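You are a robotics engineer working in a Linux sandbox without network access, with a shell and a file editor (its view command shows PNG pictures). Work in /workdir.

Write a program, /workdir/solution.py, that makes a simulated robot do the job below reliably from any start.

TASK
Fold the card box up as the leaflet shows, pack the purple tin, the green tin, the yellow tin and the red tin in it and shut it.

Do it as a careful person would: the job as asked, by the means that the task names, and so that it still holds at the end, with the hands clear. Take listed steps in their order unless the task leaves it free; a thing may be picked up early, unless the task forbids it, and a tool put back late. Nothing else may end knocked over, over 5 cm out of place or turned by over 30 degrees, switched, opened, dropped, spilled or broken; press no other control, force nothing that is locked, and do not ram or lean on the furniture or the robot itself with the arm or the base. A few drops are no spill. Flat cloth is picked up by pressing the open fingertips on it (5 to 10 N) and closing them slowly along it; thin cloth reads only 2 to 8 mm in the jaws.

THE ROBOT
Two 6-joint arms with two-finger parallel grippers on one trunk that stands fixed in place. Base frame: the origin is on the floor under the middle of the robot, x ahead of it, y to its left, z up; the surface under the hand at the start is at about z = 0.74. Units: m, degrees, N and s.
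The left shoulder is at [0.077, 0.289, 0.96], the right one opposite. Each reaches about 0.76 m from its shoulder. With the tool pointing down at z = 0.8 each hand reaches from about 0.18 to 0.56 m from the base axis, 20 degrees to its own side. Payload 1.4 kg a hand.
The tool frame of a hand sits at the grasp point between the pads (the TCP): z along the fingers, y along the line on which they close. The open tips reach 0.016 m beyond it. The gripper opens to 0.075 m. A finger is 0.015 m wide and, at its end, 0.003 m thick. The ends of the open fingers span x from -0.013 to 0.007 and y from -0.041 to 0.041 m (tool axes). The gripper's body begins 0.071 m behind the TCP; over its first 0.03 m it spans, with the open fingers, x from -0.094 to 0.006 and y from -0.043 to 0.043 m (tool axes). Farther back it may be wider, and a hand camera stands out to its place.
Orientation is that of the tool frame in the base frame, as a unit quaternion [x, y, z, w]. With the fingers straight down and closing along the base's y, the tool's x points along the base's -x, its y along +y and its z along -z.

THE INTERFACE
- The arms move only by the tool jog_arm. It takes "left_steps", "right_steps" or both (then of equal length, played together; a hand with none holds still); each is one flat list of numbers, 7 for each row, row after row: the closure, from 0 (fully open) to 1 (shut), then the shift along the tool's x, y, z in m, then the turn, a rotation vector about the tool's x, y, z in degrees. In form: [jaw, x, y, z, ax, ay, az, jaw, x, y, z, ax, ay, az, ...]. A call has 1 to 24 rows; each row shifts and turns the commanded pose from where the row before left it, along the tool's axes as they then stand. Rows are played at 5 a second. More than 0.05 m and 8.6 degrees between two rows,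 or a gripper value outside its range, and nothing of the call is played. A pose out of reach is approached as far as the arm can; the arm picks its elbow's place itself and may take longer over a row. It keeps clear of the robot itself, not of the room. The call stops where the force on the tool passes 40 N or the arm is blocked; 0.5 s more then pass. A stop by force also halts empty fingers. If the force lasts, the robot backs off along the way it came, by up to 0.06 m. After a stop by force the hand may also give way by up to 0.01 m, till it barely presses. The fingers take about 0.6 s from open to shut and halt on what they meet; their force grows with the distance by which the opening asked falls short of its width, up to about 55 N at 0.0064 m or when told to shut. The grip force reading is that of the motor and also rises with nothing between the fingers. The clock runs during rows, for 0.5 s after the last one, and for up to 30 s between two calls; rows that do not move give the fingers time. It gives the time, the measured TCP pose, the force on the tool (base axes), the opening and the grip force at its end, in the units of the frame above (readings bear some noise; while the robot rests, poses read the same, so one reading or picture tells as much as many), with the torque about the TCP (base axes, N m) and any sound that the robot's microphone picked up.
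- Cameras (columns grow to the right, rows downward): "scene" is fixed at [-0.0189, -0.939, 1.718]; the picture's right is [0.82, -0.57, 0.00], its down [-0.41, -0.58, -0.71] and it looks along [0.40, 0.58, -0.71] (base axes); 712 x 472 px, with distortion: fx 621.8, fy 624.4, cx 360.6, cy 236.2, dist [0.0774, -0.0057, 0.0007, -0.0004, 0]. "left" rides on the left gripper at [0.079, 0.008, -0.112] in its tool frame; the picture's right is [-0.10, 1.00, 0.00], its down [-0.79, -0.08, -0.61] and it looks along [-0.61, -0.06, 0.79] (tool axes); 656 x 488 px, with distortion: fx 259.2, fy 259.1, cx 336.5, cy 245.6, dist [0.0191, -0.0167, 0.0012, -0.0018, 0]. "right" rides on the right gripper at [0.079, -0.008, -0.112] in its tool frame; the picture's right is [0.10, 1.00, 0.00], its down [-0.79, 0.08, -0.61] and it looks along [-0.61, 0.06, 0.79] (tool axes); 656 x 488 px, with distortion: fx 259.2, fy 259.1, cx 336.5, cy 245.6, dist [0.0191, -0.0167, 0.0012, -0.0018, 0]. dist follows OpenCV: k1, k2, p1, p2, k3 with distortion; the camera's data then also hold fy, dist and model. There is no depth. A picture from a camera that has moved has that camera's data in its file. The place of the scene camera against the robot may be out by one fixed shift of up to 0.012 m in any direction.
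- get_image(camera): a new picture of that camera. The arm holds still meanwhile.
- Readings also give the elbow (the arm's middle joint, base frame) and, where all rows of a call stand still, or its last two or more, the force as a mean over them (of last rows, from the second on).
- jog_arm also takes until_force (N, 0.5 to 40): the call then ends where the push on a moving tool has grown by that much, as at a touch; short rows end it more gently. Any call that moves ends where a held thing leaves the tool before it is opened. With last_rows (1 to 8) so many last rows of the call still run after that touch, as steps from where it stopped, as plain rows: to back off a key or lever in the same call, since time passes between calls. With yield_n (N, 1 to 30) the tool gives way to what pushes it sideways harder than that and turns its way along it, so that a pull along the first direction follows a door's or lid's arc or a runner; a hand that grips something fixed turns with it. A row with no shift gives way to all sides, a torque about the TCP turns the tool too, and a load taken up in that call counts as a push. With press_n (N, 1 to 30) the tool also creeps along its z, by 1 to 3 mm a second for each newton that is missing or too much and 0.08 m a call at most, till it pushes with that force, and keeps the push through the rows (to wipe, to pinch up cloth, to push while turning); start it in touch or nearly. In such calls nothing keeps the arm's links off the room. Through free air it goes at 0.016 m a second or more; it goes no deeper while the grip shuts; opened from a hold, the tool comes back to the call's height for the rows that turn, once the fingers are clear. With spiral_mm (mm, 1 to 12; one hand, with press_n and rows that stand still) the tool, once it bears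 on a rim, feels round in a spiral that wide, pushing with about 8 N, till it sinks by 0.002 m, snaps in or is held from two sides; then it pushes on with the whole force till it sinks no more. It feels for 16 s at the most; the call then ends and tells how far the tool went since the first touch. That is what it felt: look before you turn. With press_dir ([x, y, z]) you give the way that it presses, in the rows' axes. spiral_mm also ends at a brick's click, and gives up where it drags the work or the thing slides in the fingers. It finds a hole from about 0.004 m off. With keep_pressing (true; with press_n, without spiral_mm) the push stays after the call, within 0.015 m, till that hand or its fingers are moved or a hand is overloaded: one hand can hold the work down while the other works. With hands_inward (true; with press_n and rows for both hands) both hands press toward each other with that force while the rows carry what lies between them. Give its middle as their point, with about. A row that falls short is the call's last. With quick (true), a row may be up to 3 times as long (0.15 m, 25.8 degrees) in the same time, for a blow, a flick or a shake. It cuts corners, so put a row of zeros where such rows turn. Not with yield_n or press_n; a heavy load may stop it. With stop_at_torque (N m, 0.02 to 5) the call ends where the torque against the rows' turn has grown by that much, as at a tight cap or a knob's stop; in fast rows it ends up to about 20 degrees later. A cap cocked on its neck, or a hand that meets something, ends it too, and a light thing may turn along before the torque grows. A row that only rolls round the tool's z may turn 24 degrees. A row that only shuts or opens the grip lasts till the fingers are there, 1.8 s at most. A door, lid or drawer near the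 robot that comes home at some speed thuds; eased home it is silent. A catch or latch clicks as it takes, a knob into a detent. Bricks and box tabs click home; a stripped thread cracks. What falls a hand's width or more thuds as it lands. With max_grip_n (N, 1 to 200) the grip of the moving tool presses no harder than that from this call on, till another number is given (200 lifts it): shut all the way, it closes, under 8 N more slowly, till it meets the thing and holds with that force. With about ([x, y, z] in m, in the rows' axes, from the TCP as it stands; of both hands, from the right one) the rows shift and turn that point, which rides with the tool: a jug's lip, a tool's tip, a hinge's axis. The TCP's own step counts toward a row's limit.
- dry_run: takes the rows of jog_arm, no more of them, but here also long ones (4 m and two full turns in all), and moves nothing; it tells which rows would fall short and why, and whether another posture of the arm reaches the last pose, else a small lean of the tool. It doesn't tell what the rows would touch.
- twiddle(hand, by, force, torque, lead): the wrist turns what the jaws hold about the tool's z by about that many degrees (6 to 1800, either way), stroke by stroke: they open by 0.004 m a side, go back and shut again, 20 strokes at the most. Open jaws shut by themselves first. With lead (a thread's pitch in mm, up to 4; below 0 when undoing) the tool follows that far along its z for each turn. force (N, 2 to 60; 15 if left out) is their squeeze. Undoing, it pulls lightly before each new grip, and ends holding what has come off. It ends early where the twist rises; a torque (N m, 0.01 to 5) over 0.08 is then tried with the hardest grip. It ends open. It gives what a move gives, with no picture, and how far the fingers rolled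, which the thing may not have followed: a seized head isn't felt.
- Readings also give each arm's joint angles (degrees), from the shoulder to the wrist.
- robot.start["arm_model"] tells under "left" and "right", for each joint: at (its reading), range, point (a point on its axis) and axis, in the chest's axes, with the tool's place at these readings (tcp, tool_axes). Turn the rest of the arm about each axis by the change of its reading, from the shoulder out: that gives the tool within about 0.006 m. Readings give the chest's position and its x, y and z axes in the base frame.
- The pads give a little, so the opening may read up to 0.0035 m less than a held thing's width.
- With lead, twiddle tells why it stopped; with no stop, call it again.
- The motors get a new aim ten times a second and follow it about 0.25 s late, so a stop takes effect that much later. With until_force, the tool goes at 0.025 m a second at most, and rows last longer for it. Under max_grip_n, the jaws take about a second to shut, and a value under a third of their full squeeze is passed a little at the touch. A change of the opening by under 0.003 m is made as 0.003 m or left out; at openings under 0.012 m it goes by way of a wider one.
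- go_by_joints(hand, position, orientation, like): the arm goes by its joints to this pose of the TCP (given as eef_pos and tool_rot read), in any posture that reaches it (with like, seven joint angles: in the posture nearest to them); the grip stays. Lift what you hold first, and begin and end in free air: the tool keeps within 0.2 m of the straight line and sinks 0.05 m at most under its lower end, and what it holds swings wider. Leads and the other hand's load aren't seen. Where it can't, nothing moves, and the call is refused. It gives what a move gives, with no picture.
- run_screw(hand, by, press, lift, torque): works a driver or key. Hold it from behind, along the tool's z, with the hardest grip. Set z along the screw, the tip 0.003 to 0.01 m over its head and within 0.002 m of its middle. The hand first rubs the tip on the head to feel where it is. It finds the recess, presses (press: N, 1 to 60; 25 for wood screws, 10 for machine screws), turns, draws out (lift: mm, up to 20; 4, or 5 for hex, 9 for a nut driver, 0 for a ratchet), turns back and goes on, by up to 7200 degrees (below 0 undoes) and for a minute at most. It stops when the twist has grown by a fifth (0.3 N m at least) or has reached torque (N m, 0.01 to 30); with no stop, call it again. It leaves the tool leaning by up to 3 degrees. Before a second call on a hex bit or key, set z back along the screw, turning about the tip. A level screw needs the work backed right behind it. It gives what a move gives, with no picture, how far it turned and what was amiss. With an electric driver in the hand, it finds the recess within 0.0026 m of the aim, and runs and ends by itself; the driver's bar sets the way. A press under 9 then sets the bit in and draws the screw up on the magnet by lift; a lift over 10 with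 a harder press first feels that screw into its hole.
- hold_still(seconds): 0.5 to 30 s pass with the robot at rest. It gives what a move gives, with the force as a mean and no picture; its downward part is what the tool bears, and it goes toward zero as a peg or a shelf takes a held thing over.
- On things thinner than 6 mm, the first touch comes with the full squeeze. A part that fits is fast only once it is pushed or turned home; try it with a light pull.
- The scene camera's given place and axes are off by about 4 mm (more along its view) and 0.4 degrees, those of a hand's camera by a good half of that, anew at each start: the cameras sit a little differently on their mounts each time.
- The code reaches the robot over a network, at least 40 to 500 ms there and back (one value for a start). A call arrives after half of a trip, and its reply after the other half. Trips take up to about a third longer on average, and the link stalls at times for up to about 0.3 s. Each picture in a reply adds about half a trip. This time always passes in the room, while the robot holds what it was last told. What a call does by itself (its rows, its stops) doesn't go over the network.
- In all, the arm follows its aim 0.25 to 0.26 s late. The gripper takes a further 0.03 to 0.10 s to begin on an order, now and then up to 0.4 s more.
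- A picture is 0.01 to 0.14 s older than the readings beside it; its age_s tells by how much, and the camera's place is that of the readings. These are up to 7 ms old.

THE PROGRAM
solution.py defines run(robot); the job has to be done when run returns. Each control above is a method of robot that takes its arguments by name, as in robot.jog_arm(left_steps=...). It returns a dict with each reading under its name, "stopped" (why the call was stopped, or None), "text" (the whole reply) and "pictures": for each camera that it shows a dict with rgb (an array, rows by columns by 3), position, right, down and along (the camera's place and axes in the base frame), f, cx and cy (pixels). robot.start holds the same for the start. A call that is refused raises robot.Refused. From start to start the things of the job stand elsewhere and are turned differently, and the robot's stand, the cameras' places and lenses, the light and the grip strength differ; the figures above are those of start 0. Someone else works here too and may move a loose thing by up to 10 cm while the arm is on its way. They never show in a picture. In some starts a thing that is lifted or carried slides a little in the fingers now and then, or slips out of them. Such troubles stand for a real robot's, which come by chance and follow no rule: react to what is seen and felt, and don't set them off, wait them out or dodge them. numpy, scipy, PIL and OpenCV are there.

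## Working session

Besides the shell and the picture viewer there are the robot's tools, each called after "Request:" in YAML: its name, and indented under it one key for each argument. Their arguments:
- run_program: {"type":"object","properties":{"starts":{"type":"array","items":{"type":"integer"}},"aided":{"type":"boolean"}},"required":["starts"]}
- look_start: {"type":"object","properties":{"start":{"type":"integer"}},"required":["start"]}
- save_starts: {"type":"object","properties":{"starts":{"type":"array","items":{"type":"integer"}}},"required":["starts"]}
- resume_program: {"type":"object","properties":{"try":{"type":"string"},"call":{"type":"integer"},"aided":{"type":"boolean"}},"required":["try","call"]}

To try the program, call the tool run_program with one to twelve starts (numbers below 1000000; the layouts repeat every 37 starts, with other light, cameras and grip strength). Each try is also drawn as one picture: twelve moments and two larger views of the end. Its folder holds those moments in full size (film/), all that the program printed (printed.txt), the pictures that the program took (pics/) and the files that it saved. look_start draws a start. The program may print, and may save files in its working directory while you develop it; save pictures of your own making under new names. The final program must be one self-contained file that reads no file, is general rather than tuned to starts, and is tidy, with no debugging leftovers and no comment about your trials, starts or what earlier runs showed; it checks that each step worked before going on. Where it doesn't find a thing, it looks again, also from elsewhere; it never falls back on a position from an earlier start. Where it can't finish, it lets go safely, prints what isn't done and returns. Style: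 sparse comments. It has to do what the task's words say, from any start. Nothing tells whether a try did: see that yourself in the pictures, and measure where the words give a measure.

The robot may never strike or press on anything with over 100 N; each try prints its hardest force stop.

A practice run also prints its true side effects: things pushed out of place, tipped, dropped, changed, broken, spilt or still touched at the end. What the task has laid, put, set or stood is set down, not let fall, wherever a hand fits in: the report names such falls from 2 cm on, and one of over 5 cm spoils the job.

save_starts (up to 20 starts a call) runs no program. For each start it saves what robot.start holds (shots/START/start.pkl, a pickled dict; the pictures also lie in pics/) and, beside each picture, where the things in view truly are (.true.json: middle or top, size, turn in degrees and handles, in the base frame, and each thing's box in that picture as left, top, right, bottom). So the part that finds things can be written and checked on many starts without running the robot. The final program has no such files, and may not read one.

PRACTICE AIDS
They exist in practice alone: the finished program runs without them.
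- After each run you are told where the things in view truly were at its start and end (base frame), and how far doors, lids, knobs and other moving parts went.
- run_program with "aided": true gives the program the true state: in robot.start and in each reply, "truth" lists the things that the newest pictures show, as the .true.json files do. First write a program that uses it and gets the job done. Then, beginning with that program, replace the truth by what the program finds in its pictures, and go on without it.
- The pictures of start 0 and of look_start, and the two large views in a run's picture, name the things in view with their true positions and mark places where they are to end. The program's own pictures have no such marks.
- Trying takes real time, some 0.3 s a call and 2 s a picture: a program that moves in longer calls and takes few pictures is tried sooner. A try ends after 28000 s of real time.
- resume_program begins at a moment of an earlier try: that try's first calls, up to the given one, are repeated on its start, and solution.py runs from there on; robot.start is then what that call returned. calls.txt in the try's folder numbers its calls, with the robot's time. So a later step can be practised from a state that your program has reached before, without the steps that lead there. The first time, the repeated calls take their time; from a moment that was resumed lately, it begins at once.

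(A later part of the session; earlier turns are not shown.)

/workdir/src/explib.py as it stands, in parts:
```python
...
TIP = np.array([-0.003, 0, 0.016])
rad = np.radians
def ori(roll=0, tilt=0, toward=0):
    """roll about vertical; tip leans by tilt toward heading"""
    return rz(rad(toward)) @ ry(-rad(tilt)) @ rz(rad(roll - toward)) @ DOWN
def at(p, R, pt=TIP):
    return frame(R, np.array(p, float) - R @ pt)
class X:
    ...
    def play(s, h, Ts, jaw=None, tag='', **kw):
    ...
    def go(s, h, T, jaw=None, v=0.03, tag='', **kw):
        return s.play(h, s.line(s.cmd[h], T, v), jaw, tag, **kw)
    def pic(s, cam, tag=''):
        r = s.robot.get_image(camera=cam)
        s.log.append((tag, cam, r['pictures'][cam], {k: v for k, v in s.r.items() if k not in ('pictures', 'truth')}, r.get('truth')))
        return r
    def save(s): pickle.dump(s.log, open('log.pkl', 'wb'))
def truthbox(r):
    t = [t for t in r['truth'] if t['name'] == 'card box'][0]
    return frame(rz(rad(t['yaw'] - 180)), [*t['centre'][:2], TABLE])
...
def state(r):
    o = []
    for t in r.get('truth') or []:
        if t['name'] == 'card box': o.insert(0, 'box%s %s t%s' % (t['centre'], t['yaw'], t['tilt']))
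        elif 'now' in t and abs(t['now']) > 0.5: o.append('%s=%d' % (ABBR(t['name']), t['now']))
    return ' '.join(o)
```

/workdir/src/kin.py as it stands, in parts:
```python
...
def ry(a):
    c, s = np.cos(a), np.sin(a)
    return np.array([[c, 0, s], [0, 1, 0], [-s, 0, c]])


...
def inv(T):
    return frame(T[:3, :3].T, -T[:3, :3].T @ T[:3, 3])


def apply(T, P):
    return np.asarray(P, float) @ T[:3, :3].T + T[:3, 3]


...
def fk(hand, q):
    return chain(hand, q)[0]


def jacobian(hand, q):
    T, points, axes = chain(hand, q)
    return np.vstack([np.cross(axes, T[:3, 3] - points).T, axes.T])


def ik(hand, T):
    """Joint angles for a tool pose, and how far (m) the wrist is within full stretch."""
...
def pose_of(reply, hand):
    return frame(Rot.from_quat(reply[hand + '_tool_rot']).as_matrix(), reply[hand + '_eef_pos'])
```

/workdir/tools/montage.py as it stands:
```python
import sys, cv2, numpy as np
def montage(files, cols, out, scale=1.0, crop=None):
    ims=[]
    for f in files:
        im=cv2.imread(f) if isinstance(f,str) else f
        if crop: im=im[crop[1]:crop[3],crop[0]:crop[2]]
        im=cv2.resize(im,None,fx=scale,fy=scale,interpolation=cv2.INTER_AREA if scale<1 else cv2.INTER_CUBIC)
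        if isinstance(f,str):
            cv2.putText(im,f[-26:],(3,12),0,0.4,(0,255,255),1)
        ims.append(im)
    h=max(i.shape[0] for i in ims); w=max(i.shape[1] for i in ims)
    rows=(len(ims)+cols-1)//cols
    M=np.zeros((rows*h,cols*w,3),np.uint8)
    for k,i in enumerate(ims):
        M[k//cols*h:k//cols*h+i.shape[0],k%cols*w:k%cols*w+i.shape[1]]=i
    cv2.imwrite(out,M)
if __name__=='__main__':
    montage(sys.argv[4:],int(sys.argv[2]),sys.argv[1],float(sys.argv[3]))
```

Request:
run_program:
  starts: [1]
  aided: true

```text
start 1: the program ran to its end; ended at 49 s after 39 calls; force stops 0; side effects: tin box is still touched; picture: runs/007_start1/film.png
truly, at the start (base frame, m): card box middle [0.372, -0.068, 0.741], turned 170.0 degrees; purple tin middle [0.247, 0.244, 0.75], turned 68.0 degrees; card box inside top [0.372, -0.07, 0.743], turned 170.0 degrees; green tin middle [0.344, 0.269, 0.75], turned -8.0 degrees; yellow tin middle [0.422, 0.243, 0.75], turned -84.0 degrees; red tin middle [0.509, 0.229, 0.75], turned -97.0 degrees; card box right side middle [0.262, -0.049, 0.741], turned to 0.0 degrees (shut 90.0, open 0.0); card box right front ear middle [0.281, 0.061, 0.741], turned to -0.0 degrees (shut 90.0, open 0.0); card box front wall middle [0.392, 0.042, 0.741], turned to -0.0 degrees (shut 90.0, open 0.0); card box wall top middle [0.396, 0.071, 0.741], turned to -0.0 degrees (shut 90.0, open 0.0); card box right back ear middle [0.243, -0.16, 0.741], turned to 0.0 degrees (shut 90.0, open 0.0); card box inner wall middle [0.401, 0.099, 0.741], turned to -0.0 degrees (shut 90.0, open 0.0); card box back wall middle [0.353, -0.179, 0.741], turned to -0.0 degrees (shut 90.0, open 0.0); card box left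 side middle [0.483, -0.087, 0.741], turned to 0.0 degrees (shut 90.0, open 0.0); card box left front ear middle [0.502, 0.023, 0.741], turned to -0.0 degrees (shut 90.0, open 0.0); card box right lid wing middle [0.234, -0.27, 0.741], turned to 0.0 degrees (shut 90.0, open 0.0)
truly, at the end (base frame, m): card box middle [0.38, -0.078, 0.741], turned 171.0 degrees; purple tin middle [0.247, 0.244, 0.75], turned 68.0 degrees; card box inside top [0.38, -0.08, 0.743], turned 171.0 degrees; green tin middle [0.344, 0.269, 0.75], turned -8.0 degrees; red tin middle [0.509, 0.229, 0.75], turned -97.0 degrees; card box front wall middle [0.398, 0.033, 0.742], turned to 0.0 degrees (shut 90.0, open 0.0); card box wall top middle [0.402, 0.062, 0.742], turned to -0.0 degrees (shut 90.0, open 0.0); card box left front ear middle [0.508, 0.016, 0.742], turned to 0.0 degrees (shut 90.0, open 0.0); card box inner wall middle [0.407, 0.09, 0.742], turned to -0.0 degrees (shut 90.0, open 0.0); card box right side middle [0.269, -0.06, 0.742], turned to 1.0 degrees (shut 90.0, open 0.0); card box left side middle [0.491, -0.096, 0.742], turned to 0.0 degrees (shut 90.0, open 0.0); card box right back ear middle [0.252, -0.171, 0.742], turned to -0.0 degrees (shut 90.0, open 0.0); card box right front ear middle [0.287, 0.051, 0.742], turned to 0.0 degrees (shut 90.0, open 0.0); card box back wall middle [0.362, -0.189, 0.742], turned to -0.0 degrees (shut 90.0, open 0.0); box leaflet middle [0.627, -0.041, 0.873], turned -93.0 degrees; card box right lid wing middle [0.244, -0.282, 0.742], turned to 0.0 degrees (shut 90.0, open 0.0)
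truly, parts that move: card box right side turns from 90 (shut) to 0 (open) degrees: 0 at the start, 0 to 2.7 on the way, 1 at the end; card box right front ear turns from 90 (shut) to 0 (open) degrees: -0 at the start, -0 to -0 on the way, 0 at the end; card box front wall turns from 90 (shut) to 0 (open) degrees: -0 at the start, -0 to -0 on the way, 0 at the end; card box wall top turns from 90 (shut) to 0 (open) degrees: -0 at the start, -0 to -0 on the way, -0 at the end; card box right back ear turns from 90 (shut) to 0 (open) degrees: 0 at the start, 0 to 0 on the way, -0 at the end; card box inner wall turns from 90 (shut) to 0 (open) degrees: -0 at the start, -0 to -0 on the way, -0 at the end; card box back wall turns from 90 (shut) to 0 (open) degrees: -0 at the start, -0 to -0 on the way, -0 at the end; card box left side turns from 90 (shut) to 0 (open) degrees: 0 at the start, 0 to 0 on the way, 0 at the end
hold [36.9 66.8  8.8] [-4.1, 9.5, 25.1] box[0.373, -0.069, 0.742] 170.0 t0
down [-150.2  -30.5    2.6] [-0.1, 0.4, 1.0] box[0.373, -0.069, 0.742] 170.0 t0
[-135, -30, 2] [-138.1  -30.3    2.6] [-2.7, -1.8, 1.1] box[0.373, -0.07, 0.742] 170.0 t0
[-120, -30, 2] [-129.4  -37.5    3.4] [-4.2, -3.3, 0.4] box[0.379, -0.076, 0.742] 171.0 t0 rs=1
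[-119, -30, 4] [-128.9  -37.5    4.7] [-4.7, -2.0, -1.0] box[0.379, -0.077, 0.742] 171.0 t0 rs=2
[-118, -30, 6] [-128.3  -37.8    5.5] [-3.7, -0.4, -1.5] box[0.38, -0.077, 0.742] 171.0 t0 rs=2
[-116, -30, 10] [-120.2  -31.8    9.3] [-0.2, 1.2, -1.0] box[0.38, -0.077, 0.742] 171.0 t0 rs=1
[-114, -30, 15] [-116.3  -28.9   12.9] [-0.5, 0.2, -2.2] box[0.38, -0.077, 0.742] 171.0 t0 rs=1
[-110, -30, 22] [-112.9  -28.4   19.9] [0.1, 0.2, -1.2] box[0.38, -0.077, 0.742] 171.0 t0 rs=1
[-100, -30, 25] [-101.4  -27.5   25. ] [-1.8, -0.7, 1.0] box[0.38, -0.077, 0.742] 171.0 t0 rs=1
[-90, -30, 25] [-91.1 -28.6  25.8] [-0.9, -2.2, 0.6] box[0.38, -0.077, 0.742] 171.0 t0 rs=1
[-80, -30, 25] [-86.9 -32.   27.2] [-5.6, -0.9, 3.5] box[0.38, -0.078, 0.742] 171.0 t0 rs=1
[-70, -30, 25] [-82.8 -38.6  27.2] [-4.7, -3.5, 1.0] box[0.38, -0.078, 0.742] 171.0 t0 rs=1
[-90, -30, 25] [-92.8 -31.   24.3] [2.0, 2.6, -0.9] box[0.38, -0.078, 0.742] 171.0 t0 rs=1
[-110, -30, 25] [-112.7  -31.3   24.6] [2.1, 0.8, -1.1] box[0.38, -0.078, 0.742] 171.0 t0 rs=1
[-150, -30, 25] [-151.8  -31.3   24.8] [1.7, 1.8, -0.6] box[0.38, -0.078, 0.742] 171.0 t0 rs=1
up [-148.4  -25.5   76.8] [0.5, 1.3, -1.2] box[0.38, -0.078, 0.742] 171.0 t0 rs=1
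wait [-148.4  -25.5   76.8] [0.5, 1.3, -1.2] box[0.38, -0.078, 0.741] 171.0 t0 rs=1
```

```bash
cd /workdir; python3 - <<'E'
import sys,pickle; sys.path.insert(0,'/workdir/src')
from kin import *
np.set_printoptions(linewidth=200,suppress=True)
L=pickle.load(open('runs/007_start1/log.pkl','rb'))
last={}
for e in L[:26]:
    if len(e)==5: continue
    tag,h,part,r=e; last[h]=part[-1]
    s=''
    for h in last:
        qc=ik(h,last[h])[0]; qm=ik(h,pose_of(r,h))[0]
        tau=-jacobian(h,qm).T@np.r_[r[h+'_wrist_force'],r[h+'_moment']]
        s+=f"{h[0]} {np.degrees(qc-qm).round(1)} {tau.round(1)}"
        if h=='left': s+=str(r[h+'_wrist_force'])+str(r[h+'_eef_pos'])
    print(s)
E
```

```text
r [-0.   0.2  0.  -1.   0.3 -2.1] [ 0.1  0.1  0.6  0.4 -0.   0. ]
r [-0.1  0.1  0.1 -0.7  0.3 -0.6] [-0.   0.1  0.2  0.1  0.   0. ]l [-0.1  0.5 -0.5 -0.2  1.   1.2] [ 0.  -0.4 -1.  -0.8  0.1  0.1][-2.6, 2.0, 0.3][0.4238, 0.0044, 0.8118]
r [-0.1  0.1  0.2 -0.8  0.3 -0.6] [-0.1  0.  -0.1 -0.1  0.1 -0.1]l [-0.3  1.7  0.8 -3.5 -0.7  0.4] [-2.5 10.2  3.7 -0.3 -0.2  0. ][-4.1, 9.5, 25.1][0.4222, 0.0028, 0.7601]
r [ 0.2  0.2  0.2 -1.6  0.9  0.5] [ 0.1  0.4  0.5  0.2 -0.1  0. ]l [-0.4  1.6  0.8 -3.6 -0.8  0.4] [-2.2 10.4  3.6 -0.5 -0.3  0.1][-5.3, 9.5, 26.0][0.4222, 0.0026, 0.76]
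r [ 0.1  0.3  0.3 -1.   0.7  0.3] [-0.1  0.3  0.2  0.   0.1  0. ]l [-0.4  1.6  0.8 -3.4 -1.   0.5] [-2.4 10.7  3.7 -0.5 -0.3  0.1][-5.1, 9.8, 26.8][0.4223, 0.0025, 0.76]
r [ 0.   0.1  0.  -0.5  0.7 -0.7] [-0.2 -0.3 -1.1 -0.8  0.2 -0.1]l [-0.4  1.6  0.7 -2.9 -1.1  0.4] [-2.5 10.2  3.9 -0.2 -0.2  0.1][-3.6, 9.0, 24.9][0.4231, 0.0015, 0.7598]
r [-0.1 -0.1 -0.1 -2.4  1.  -0.8] [-0.2 -1.  -2.2 -1.3  0.1 -0.1]l [-0.3  1.3  0.7 -1.2 -1.5  0.5] [-1.8  8.6  3.4  0.  -0.4  0.1][-3.0, 6.7, 20.6][0.4272, -0.003, 0.7592]
r [-0.1 -0.3  0.1 -2.5  1.2 -0.8] [-0.6 -1.2 -2.1 -1.1  0.4 -0.2]l [-0.3  1.2  0.9 -1.3 -1.5  0.4] [-1.8  8.5  3.2 -0.2 -0.4  0.1][-3.4, 6.9, 20.8][0.4275, -0.0032, 0.7592]
r [-0.  -0.5  0.  -2.3  1.3 -0.9] [-0.7 -0.9 -1.3 -0.6  0.4 -0.1]l [-0.3  1.3  0.6 -1.  -1.5  0.5] [-1.3  8.4  3.3 -0.  -0.5  0.2][-3.4, 5.5, 20.2][0.4276, -0.0033, 0.7592]
r [ 0.  -0.3  0.2 -0.8  0.8 -0.5] [-0.3 -0.2  0.1  0.2  0.2 -0. ]l [-0.4  1.3  0.7 -1.  -1.6  0.5] [-1.9  9.   4.   0.2 -0.4  0. ][-1.7, 6.0, 21.1][0.4279, -0.0036, 0.7595]
r [-0.  -0.2 -0.3  0.6  0.5 -0.6] [-0.1 -0.7 -0.4  0.   0.2 -0.1]l [-0.3  1.2  0.9 -1.2 -1.6  0.5] [-2.   8.8  3.7  0.  -0.4  0.1][-2.0, 6.7, 21.1][0.4279, -0.0037, 0.7595]
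r [-0.2 -0.1 -0.4  0.7  0.5 -0.7] [-0.  -0.3 -0.1  0.1  0.1 -0. ]l [-0.3  1.2  0.9 -1.2 -1.6  0.5] [-2.   8.6  3.5  0.  -0.3  0. ][-2.0, 6.8, 20.5][0.428, -0.0037, 0.7595]
r [-0.1  0.2 -0.2  0.4  0.4 -0.7] [-0.2  0.  -0.5 -0.4  0.1 -0.1]l [-0.3  1.2  0.9 -1.2 -1.6  0.5] [-1.7  8.5  3.2 -0.2 -0.5  0.1][-3.2, 7.0, 20.9][0.428, -0.0038, 0.7595]
r [-0.   0.3 -0.2  0.2  0.3 -0.6] [ 0.4 -0.1 -0.7 -0.5 -0.1 -0.1]l [-0.3  1.2  0.9 -1.2 -1.6  0.5] [-2.   8.5  3.4 -0.1 -0.4  0.1][-2.4, 7.1, 20.8][0.428, -0.0039, 0.7595]
r [-0.4  0.4 -0.2 -1.2  0.8  0.3] [-1.2  0.8 -0.8 -0.7  0.2  0.1]l [-0.3  1.3  0.7 -0.8 -1.6  0.6] [-2.5  8.4  3.6 -0.1 -0.3  0.2][-0.9, 6.9, 20.6][0.4282, -0.004, 0.7595]
```

```bash
cd /workdir
cat >> src/explib.py <<'E'
KP = np.array([330., 350, 280, 14, 14, 11])
def bias(h, T, F, pt=TIP):
    q = ik(h, T)[0]; F = np.array(F, float)
    return fk(h, q + jacobian(h, q).T @ np.r_[F, np.cross(T[:3, :3] @ pt, F)] / KP)
E
cat > tmp/e2.py <<'E'
def run(robot):
    x=X(robot); B=truthbox(robot.start)
    def P(p,R,pt=TIP,F=None,h='right'):
        T=B@at(np.array(p)/1000,R,pt)
        return T if F is None else bias(h,T,B[:3,:3]@F,pt)
    def show(h,tag,pt=TIP,cam=None):
        r=x.pic(cam or h,tag)
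        print(tag,(apply(inv(B)@pose_of(x.r,h),pt)*1000).round(1),x.r[h+'_wrist_force'],x.r['left_wrist_force'],state(r))
    RL=ori(-90,25,-90)
    x.go('right',P([-110,-60,150],ori(90)),0)
    x.go('left',P([45,65,60],RL),0); x.go('left',P([45,65,4],RL),v=0.01)
    x.go('left',P([45,65,4],RL,F=[0,0,-20],h='left'),v=0.005); show('left','hold')
    R=ori(90,4,0); PAD=np.array([-0.003,0,0.016])
    PAD[1]=0.0375 if (R@[0,1,0])[0]<0 else -0.0375
    Y=-45
    x.go('right',P([-146,Y,30],R,PAD)); x.go('right',P([-146,Y,-0.5],R,PAD),v=0.01); show('right','down',PAD)
    x.go('right',P([-138,Y,1],R,PAD,[7,0,-1]),v=0.006); show('right','push',PAD)
    def arc(a): return [-86.5-51.5*np.cos(rad(a)),Y,1+51.5*np.sin(rad(a))]
    x.play('right',[P(arc(a),R,PAD,[6,0,1.5]) for a in (5,10,15,20)]); show('right','20',PAD)
    x.play('right',[P(arc(a),R,PAD,[4,0,1]) for a in (25,30,35)]); show('right','35',PAD)
    for p in ([-100,Y,25],[-90,Y,25],[-80,Y,25],[-70,Y,25],[-90,Y,25],[-110,Y,25],[-150,Y,25]):
        x.go('right',P(p,R,PAD),v=0.005); show('right',str(p),PAD)
    x.go('right',P([-150,Y,80],R,PAD)); show('right','up',PAD)
    robot.hold_still(seconds=10); show('right','wait',PAD)
    x.save()
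E
cat src/kin.py src/explib.py tmp/e2.py > solution.py
```

```text
(no output)
```

Request:
run_program:
  starts: [1]
  aided: true

```text
start 1: the program ran to its end; ended at 46 s after 32 calls; force stops 0; side effects: tin box is still touched; picture: runs/008_start1/film.png
truly, at the start (base frame, m): card box middle [0.372, -0.068, 0.741], turned 170.0 degrees; purple tin middle [0.247, 0.244, 0.75], turned 68.0 degrees; card box inside top [0.372, -0.07, 0.743], turned 170.0 degrees; green tin middle [0.344, 0.269, 0.75], turned -8.0 degrees; yellow tin middle [0.422, 0.243, 0.75], turned -84.0 degrees; red tin middle [0.509, 0.229, 0.75], turned -97.0 degrees; card box right side middle [0.262, -0.049, 0.741], turned to 0.0 degrees (shut 90.0, open 0.0); card box right front ear middle [0.281, 0.061, 0.741], turned to -0.0 degrees (shut 90.0, open 0.0); card box front wall middle [0.392, 0.042, 0.741], turned to -0.0 degrees (shut 90.0, open 0.0); card box wall top middle [0.396, 0.071, 0.741], turned to -0.0 degrees (shut 90.0, open 0.0); card box right back ear middle [0.243, -0.16, 0.741], turned to 0.0 degrees (shut 90.0, open 0.0); card box inner wall middle [0.401, 0.099, 0.741], turned to -0.0 degrees (shut 90.0, open 0.0); card box back wall middle [0.353, -0.179, 0.741], turned to -0.0 degrees (shut 90.0, open 0.0); card box left side middle [0.483, -0.087, 0.741], turned to 0.0 degrees (shut 90.0, open 0.0); card box left front ear middle [0.502, 0.023, 0.741], turned to -0.0 degrees (shut 90.0, open 0.0); card box right lid wing middle [0.234, -0.27, 0.741], turned to 0.0 degrees (shut 90.0, open 0.0)
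truly, at the end (base frame, m): card box middle [0.375, -0.071, 0.742], turned 171.0 degrees; purple tin middle [0.247, 0.244, 0.75], turned 68.0 degrees; card box inside top [0.375, -0.073, 0.743], turned 171.0 degrees; green tin middle [0.344, 0.269, 0.75], turned -8.0 degrees; red tin middle [0.509, 0.229, 0.75], turned -97.0 degrees; card box front wall middle [0.392, 0.04, 0.742], turned to 0.3 degrees (shut 90.0, open 0.0); card box left front ear middle [0.503, 0.023, 0.742], turned to 0.1 degrees (shut 90.0, open 0.0); card box wall top middle [0.396, 0.068, 0.742], turned to -0.0 degrees (shut 90.0, open 0.0); card box inner wall middle [0.401, 0.096, 0.742], turned to -0.0 degrees (shut 90.0, open 0.0); card box right side middle [0.264, -0.055, 0.742], turned to 0.8 degrees (shut 90.0, open 0.0); card box right back ear middle [0.248, -0.165, 0.742], turned to -0.0 degrees (shut 90.0, open 0.0); card box left side middle [0.486, -0.088, 0.742], turned to 0.9 degrees (shut 90.0, open 0.0); card box back wall middle [0.359, -0.182, 0.742], turned to -0.0 degrees (shut 90.0, open 0.0); card box right front ear middle [0.281, 0.057, 0.742], turned to -0.0 degrees (shut 90.0, open 0.0); card box right lid wing middle [0.242, -0.276, 0.742], turned to -0.0 degrees (shut 90.0, open 0.0); box leaflet middle [0.627, -0.041, 0.873], turned -93.0 degrees
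truly, parts that move: card box right side turns from 90 (shut) to 0 (open) degrees: 0 at the start, 0 to 0.9 on the way, 0.8 at the end; card box right front ear turns from 90 (shut) to 0 (open) degrees: -0 at the start, -0 to -0 on the way, -0 at the end; card box front wall turns from 90 (shut) to 0 (open) degrees: -0 at the start, -0 to 0.3 on the way, 0.3 at the end; card box wall top turns from 90 (shut) to 0 (open) degrees: -0 at the start, -0 to -0 on the way, -0 at the end; card box right back ear turns from 90 (shut) to 0 (open) degrees: 0 at the start, 0 to 0 on the way, -0 at the end; card box inner wall turns from 90 (shut) to 0 (open) degrees: -0 at the start, -0 to -0 on the way, -0 at the end; card box back wall turns from 90 (shut) to 0 (open) degrees: -0 at the start, -0 to -0 on the way, -0 at the end; card box left side turns from 90 (shut) to 0 (open) degrees: 0 at the start, 0 to 0.9 on the way, 0.9 at the end
hold [39.9 70.1  4.3] [-4.9, 3.5, 27.6] [-4.9, 3.5, 27.6] box[0.372, -0.068, 0.742] 170.0 t0
down [-149.2  -46.3    2.9] [-2.2, -0.1, 7.9] [-3.5, 3.3, 26.9] box[0.373, -0.068, 0.741] 170.0 t0
push [-133.7  -49.2    2.3] [-5.1, -2.2, 0.0] [-3.6, 3.1, 26.7] box[0.374, -0.07, 0.742] 171.0 t0
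20 [-117.2  -39.6   17.5] [-0.7, 0.9, -2.4] [-3.5, 2.8, 27.5] box[0.375, -0.071, 0.742] 172.0 t0 rs=0 ls=0
35 [-114.3  -40.7   27.7] [-0.9, 0.6, -1.8] [-4.1, 2.8, 26.6] box[0.375, -0.071, 0.742] 172.0 t0 rs=0 ls=0
[-100, -45, 25] [-103.7  -46.8   26.1] [-2.2, -2.0, 0.5] [-3.5, 3.3, 27.0] box[0.375, -0.071, 0.742] 172.0 t0 rs=0 ls=0
[-90, -45, 25] [-93.5 -46.9  26. ] [-2.4, -2.8, 0.2] [-2.9, 3.3, 27.4] box[0.375, -0.071, 0.742] 172.0 t0 rs=0 ls=0
[-80, -45, 25] [-90.1 -50.5  27.6] [-7.3, -1.6, 5.6] [-2.7, 2.5, 26.5] box[0.375, -0.071, 0.742] 172.0 t0 rs=0 ls=0
STOP  None ['right hand out of reach, approached as far as the arm can: row 1 (row 1: the arm would meet the other arm; short by 0.003 m and 0.0 degrees)']
[-70, -45, 25] [-90.2 -51.5  28.2] [-10.0, -0.9, 4.5] [-2.5, 2.6, 26.4] box[0.375, -0.071, 0.742] 172.0 t0 rs=0 ls=0
[-90, -45, 25] [-90.1 -48.8  23.3] [-1.6, -0.3, -1.1] [-1.9, 3.4, 27.1] box[0.375, -0.071, 0.742] 172.0 t0 rs=0 ls=0
[-110, -45, 25] [-100.2  -40.3   20.2] [2.3, 1.4, -1.0] [-3.5, 2.8, 28.2] box[0.375, -0.071, 0.742] 172.0 t0 rs=0 ls=0
[-150, -45, 25] [-140.2  -38.2   18.3] [0.7, 0.5, -2.4] [-3.0, 1.6, 27.4] box[0.375, -0.071, 0.742] 172.0 t0 rs=0 ls=0
up [-139.5  -32.9   71.2] [1.1, -0.1, -0.8] [-2.4, 2.8, 26.3] box[0.375, -0.071, 0.742] 172.0 t0 rs=0 ls=0
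wait [-139.5  -32.9   71.2] [1.1, -0.1, -0.8] [-2.4, 2.8, 26.3] box[0.375, -0.071, 0.742] 171.0 t0 rs=0 ls=0
```

```bash
cd /workdir; R=runs/008_start1; python3 - <<'E'
import sys,glob; sys.path.insert(0,'/workdir/tools')
from montage import *
f=sorted(glob.glob('runs/008_start1/pics/*right.png'))
montage(f[1:4],3,'tmp/m.png',4,(370,170,490,290))
im=cv2.imread('shots/12/pics/000_scene.png')
a=cv2.resize((255*(im[40:240,270:480]/255.)**0.55).astype(np.uint8),None,fx=4,fy=4,interpolation=cv2.INTER_CUBIC)
m=cv2.imread('tmp/m.png')
montage([m,a],1,'tmp/m.png')
E
```

```text
(no output)
```

View /workdir/tmp/m.png

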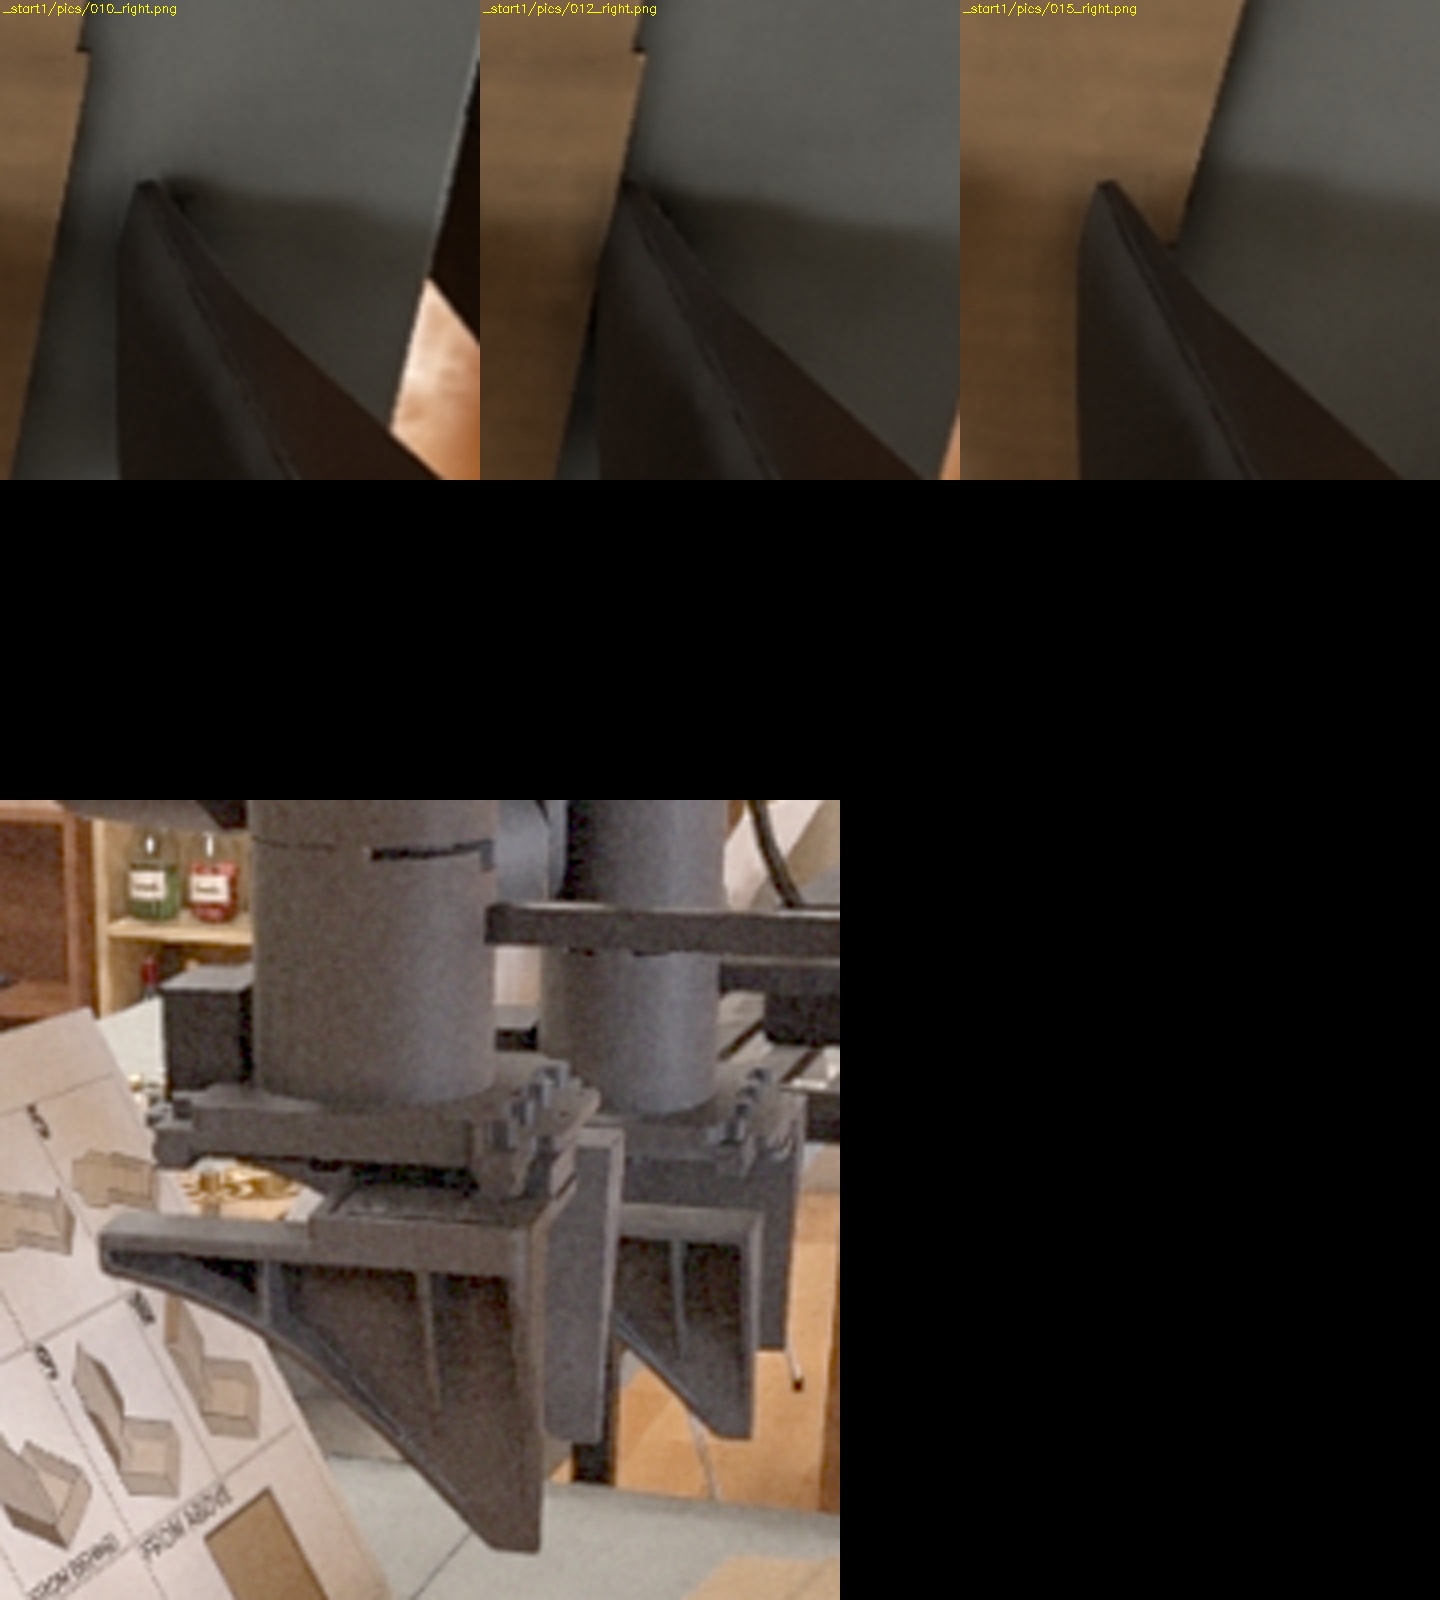

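```bash
cd /workdir
cat > tmp/e2.py <<'E'
def run(robot):
    x=X(robot); B=truthbox(robot.start)
    def P(p,R,pt=TIP,F=None,h='right'):
        T=B@at(np.array(p)/1000,R,pt)
        return T if F is None else bias(h,T,B[:3,:3]@F,pt)
    def show(h,tag,pt=TIP,cam=None):
        r=x.pic(cam or h,tag)
        print(tag,(apply(inv(B)@pose_of(x.r,h),pt)*1000).round(1),x.r[h+'_wrist_force'],state(r)); return r
    RL=ori(-90,35,-90)
    x.go('right',P([-110,-80,150],ori(90)),0)
    x.go('left',P([-30,55,60],RL),0); x.go('left',P([-30,55,6],RL),v=0.01)
    x.go('left',P([-30,55,6],RL,F=[-3,0,-20],h='left'),v=0.005); show('left','hold')
    for N,step,lean in((5,1,0),(8,1,0),(8,4,0),(8,1,12)):
        R=ry(-rad(4+lean))@ori(90,28,90); PAD=np.array([0.005,0,0.016])
        PAD[1]=0.0375 if (R@[0,1,0])[0]<0 else -0.0375
        Y=-40
        x.go('right',P([-146,Y,30],R,PAD)); x.go('right',P([-146,Y,0],R,PAD),v=0.01)
        x.go('right',P([-146,Y,1],R,PAD,[0,0,-5]),v=0.01);show('right','down',PAD)
        x.go('right',P([-138,Y,1],R,PAD,[N+3,0,-3]),v=0.006); show('right','push',PAD)
        def arc(a): return [-86.5-51.5*np.cos(rad(a)),Y,1+51.5*np.sin(rad(a))]
        for a0 in (0,8,16):
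            x.play('right',[P(arc(a),R,PAD,[N,0,1]) for a in np.arange(a0+step,a0+8.1,step)]); r=show('right',str(a0+8),PAD)
        x.go('right',P([-155,Y,30],R,PAD)); r=show('right','off',PAD)
        B=truthbox(r)
    x.save()
E
cat src/kin.py src/explib.py tmp/e2.py > solution.py
```

```text
(no output)
```

Request:
run_program:
  starts: [1]
  aided: true

```text
start 1: the program ran to its end; ended at 75 s after 61 calls; force stops 5, the hardest at 47 N; side effects: tin box is still touched; picture: runs/009_start1/film.png
truly, at the start (base frame, m): card box middle [0.372, -0.068, 0.741], turned 170.0 degrees; purple tin middle [0.247, 0.244, 0.75], turned 68.0 degrees; card box inside top [0.372, -0.07, 0.743], turned 170.0 degrees; green tin middle [0.344, 0.269, 0.75], turned -8.0 degrees; yellow tin middle [0.422, 0.243, 0.75], turned -84.0 degrees; red tin middle [0.509, 0.229, 0.75], turned -97.0 degrees; card box right side middle [0.262, -0.049, 0.741], turned to 0.0 degrees (shut 90.0, open 0.0); card box right front ear middle [0.281, 0.061, 0.741], turned to -0.0 degrees (shut 90.0, open 0.0); card box front wall middle [0.392, 0.042, 0.741], turned to -0.0 degrees (shut 90.0, open 0.0); card box wall top middle [0.396, 0.071, 0.741], turned to -0.0 degrees (shut 90.0, open 0.0); card box right back ear middle [0.243, -0.16, 0.741], turned to 0.0 degrees (shut 90.0, open 0.0); card box inner wall middle [0.401, 0.099, 0.741], turned to -0.0 degrees (shut 90.0, open 0.0); card box back wall middle [0.353, -0.179, 0.741], turned to -0.0 degrees (shut 90.0, open 0.0); card box left side middle [0.483, -0.087, 0.741], turned to 0.0 degrees (shut 90.0, open 0.0); card box left front ear middle [0.502, 0.023, 0.741], turned to -0.0 degrees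 (shut 90.0, open 0.0); card box right lid wing middle [0.234, -0.27, 0.741], turned to 0.0 degrees (shut 90.0, open 0.0)
truly, at the end (base frame, m): card box middle [0.421, -0.068, 0.742], turned 179.0 degrees; purple tin middle [0.247, 0.244, 0.75], turned 68.0 degrees; card box inside top [0.421, -0.07, 0.743], turned 179.0 degrees; green tin middle [0.344, 0.269, 0.75], turned -8.0 degrees; yellow tin middle [0.422, 0.243, 0.75], turned -84.0 degrees; red tin middle [0.509, 0.229, 0.75], turned -97.0 degrees; card box right front ear middle [0.311, 0.046, 0.742], turned to 0.0 degrees (shut 90.0, open 0.0); card box right side middle [0.309, -0.067, 0.742], turned to -0.0 degrees (shut 90.0, open 0.0); card box front wall middle [0.423, 0.044, 0.742], turned to -0.0 degrees (shut 90.0, open 0.0); card box right back ear middle [0.307, -0.178, 0.742], turned to 0.1 degrees (shut 90.0, open 0.0); card box wall top middle [0.423, 0.073, 0.741], turned to 0.0 degrees (shut 90.0, open 0.0); card box inner wall middle [0.423, 0.101, 0.742], turned to 0.0 degrees (shut 90.0, open 0.0); card box back wall middle [0.419, -0.181, 0.742], turned to -0.0 degrees (shut 90.0, open 0.0); card box left front ear middle [0.535, 0.043, 0.742], turned to 0.0 degrees (shut 90.0, open 0.0); card box right lid wing middle [0.316, -0.289, 0.742], turned to 0.0 degrees (shut 90.0, open 0.0); card box left side middle [0.533, -0.07, 0.742], turned to 0.0 degrees (shut 90.0, open 0.0)
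truly, parts that move: card box right side turns from 90 (shut) to 0 (open) degrees: 0 at the start, 0 to 0.1 on the way, -0 at the end; card box right front ear turns from 90 (shut) to 0 (open) degrees: -0 at the start, -0 to -0 on the way, 0 at the end; card box front wall turns from 90 (shut) to 0 (open) degrees: -0 at the start, -0 to -0 on the way, -0 at the end; card box wall top turns from 90 (shut) to 0 (open) degrees: -0 at the start, -0 to -0 on the way, 0 at the end; card box right back ear turns from 90 (shut) to 0 (open) degrees: 0 at the start, 0 to 0.1 on the way, 0.1 at the end; card box inner wall turns from 90 (shut) to 0 (open) degrees: -0 at the start, -0 to -0 on the way, 0 at the end; card box back wall turns from 90 (shut) to 0 (open) degrees: -0 at the start, -0 to -0 on the way, -0 at the end; card box left side turns from 90 (shut) to 0 (open) degrees: 0 at the start, 0 to 0.1 on the way, 0 at the end
ush [-146.3  -44.8    6.7] [-6.7, -1.2, 19.4] box[0.373, -0.069, 0.741] 170.0 t0
STOP  stopped in row 3 (right hand): the force on the tool passed its limit at 40 N (the readings are from after the stop); the commanded pose is now the measured one []
8 [-146.7  -44.3    7.3] [-6.1, -2.6, 17.7] box[0.373, -0.069, 0.741] 170.0 t0
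16 [-116.6  -33.2   13.5] [-0.1, 1.1, -2.0] box[0.373, -0.069, 0.741] 170.0 t0
24 [-111.7  -31.8   22. ] [-0.3, -0.3, -1.1] box[0.373, -0.069, 0.741] 170.0 t0
off [-150.1  -40.2   26.2] [1.8, 1.1, 0.2] box[0.373, -0.069, 0.741] 170.0 t0
STOP  stopped in row 4 (right hand): the force on the tool passed its limit at 47 N (the readings are from after the stop); the commanded pose is now the measured one []
down [-148.3  -47.5    3. ] [-7.4, -3.6, 30.2] box[0.374, -0.069, 0.741] 170.0 t0
push [-133.6  -45.4    3.5] [-14.8, -5.5, 23.6] box[0.382, -0.067, 0.741] 170.0 t0
8 [-108.4  -31.1   13.2] [0.1, -0.4, -1.3] box[0.393, -0.066, 0.742] 174.0 t0
16 [-104.6  -29.    20.2] [-0.4, 0.3, -1.5] box[0.393, -0.066, 0.742] 174.0 t0
24 [-100.7  -29.6   28.1] [-0.9, -0.5, -1.8] box[0.393, -0.066, 0.742] 174.0 t0
off [-149.3  -41.4   30.7] [1.5, 1.2, -0.8] box[0.393, -0.066, 0.742] 174.0 t0
down [-150.   -47.1    4.3] [-7.2, -4.5, 26.2] box[0.394, -0.066, 0.741] 174.0 t0
push [-130.4  -45.9    3.2] [-11.2, -4.3, 13.1] box[0.397, -0.063, 0.742] 175.0 t0
8 [-106.6  -31.9   13.5] [-0.6, 0.8, -1.1] box[0.408, -0.065, 0.742] 177.0 t0
16 [-100.2  -28.3   21.9] [0.2, -0.1, -1.6] box[0.408, -0.065, 0.742] 177.0 t0
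24 [-97.6 -28.3  28.5] [0.0, 0.2, -1.6] box[0.408, -0.065, 0.742] 177.0 t0
off [-148.9  -39.5   31.9] [1.9, 1.1, -1.6] box[0.408, -0.065, 0.742] 177.0 t0
STOP  stopped in row 4 (right hand): the force on the tool passed its limit at 45 N (the readings are from after the stop); the commanded pose is now the measured one []
STOP  stopped in row 1 (right hand): the force on the tool passed its limit at 47 N (the readings are from after the stop); the commanded pose is now the measured one []
down [-153.8  -44.7    5.8] [-1.3, -1.9, 12.6] box[0.408, -0.065, 0.742] 177.0 t0
push [-97.9 -34.5  15.3] [-0.8, -1.1, 1.2] box[0.421, -0.068, 0.742] 179.0 t0
8 [-99.6 -32.4  20.5] [-1.1, -0.3, -2.8] box[0.421, -0.068, 0.742] 179.0 t0
16 [-98.7 -31.9  27.8] [0.7, 1.1, -2.2] box[0.421, -0.068, 0.742] 179.0 t0
24 [-95.2 -32.2  35.2] [1.2, -0.2, -2.1] box[0.421, -0.068, 0.742] 179.0 t0
off [-150.5  -40.6   32.2] [1.3, 0.9, -1.6] box[0.421, -0.068, 0.742] 179.0 t0
```

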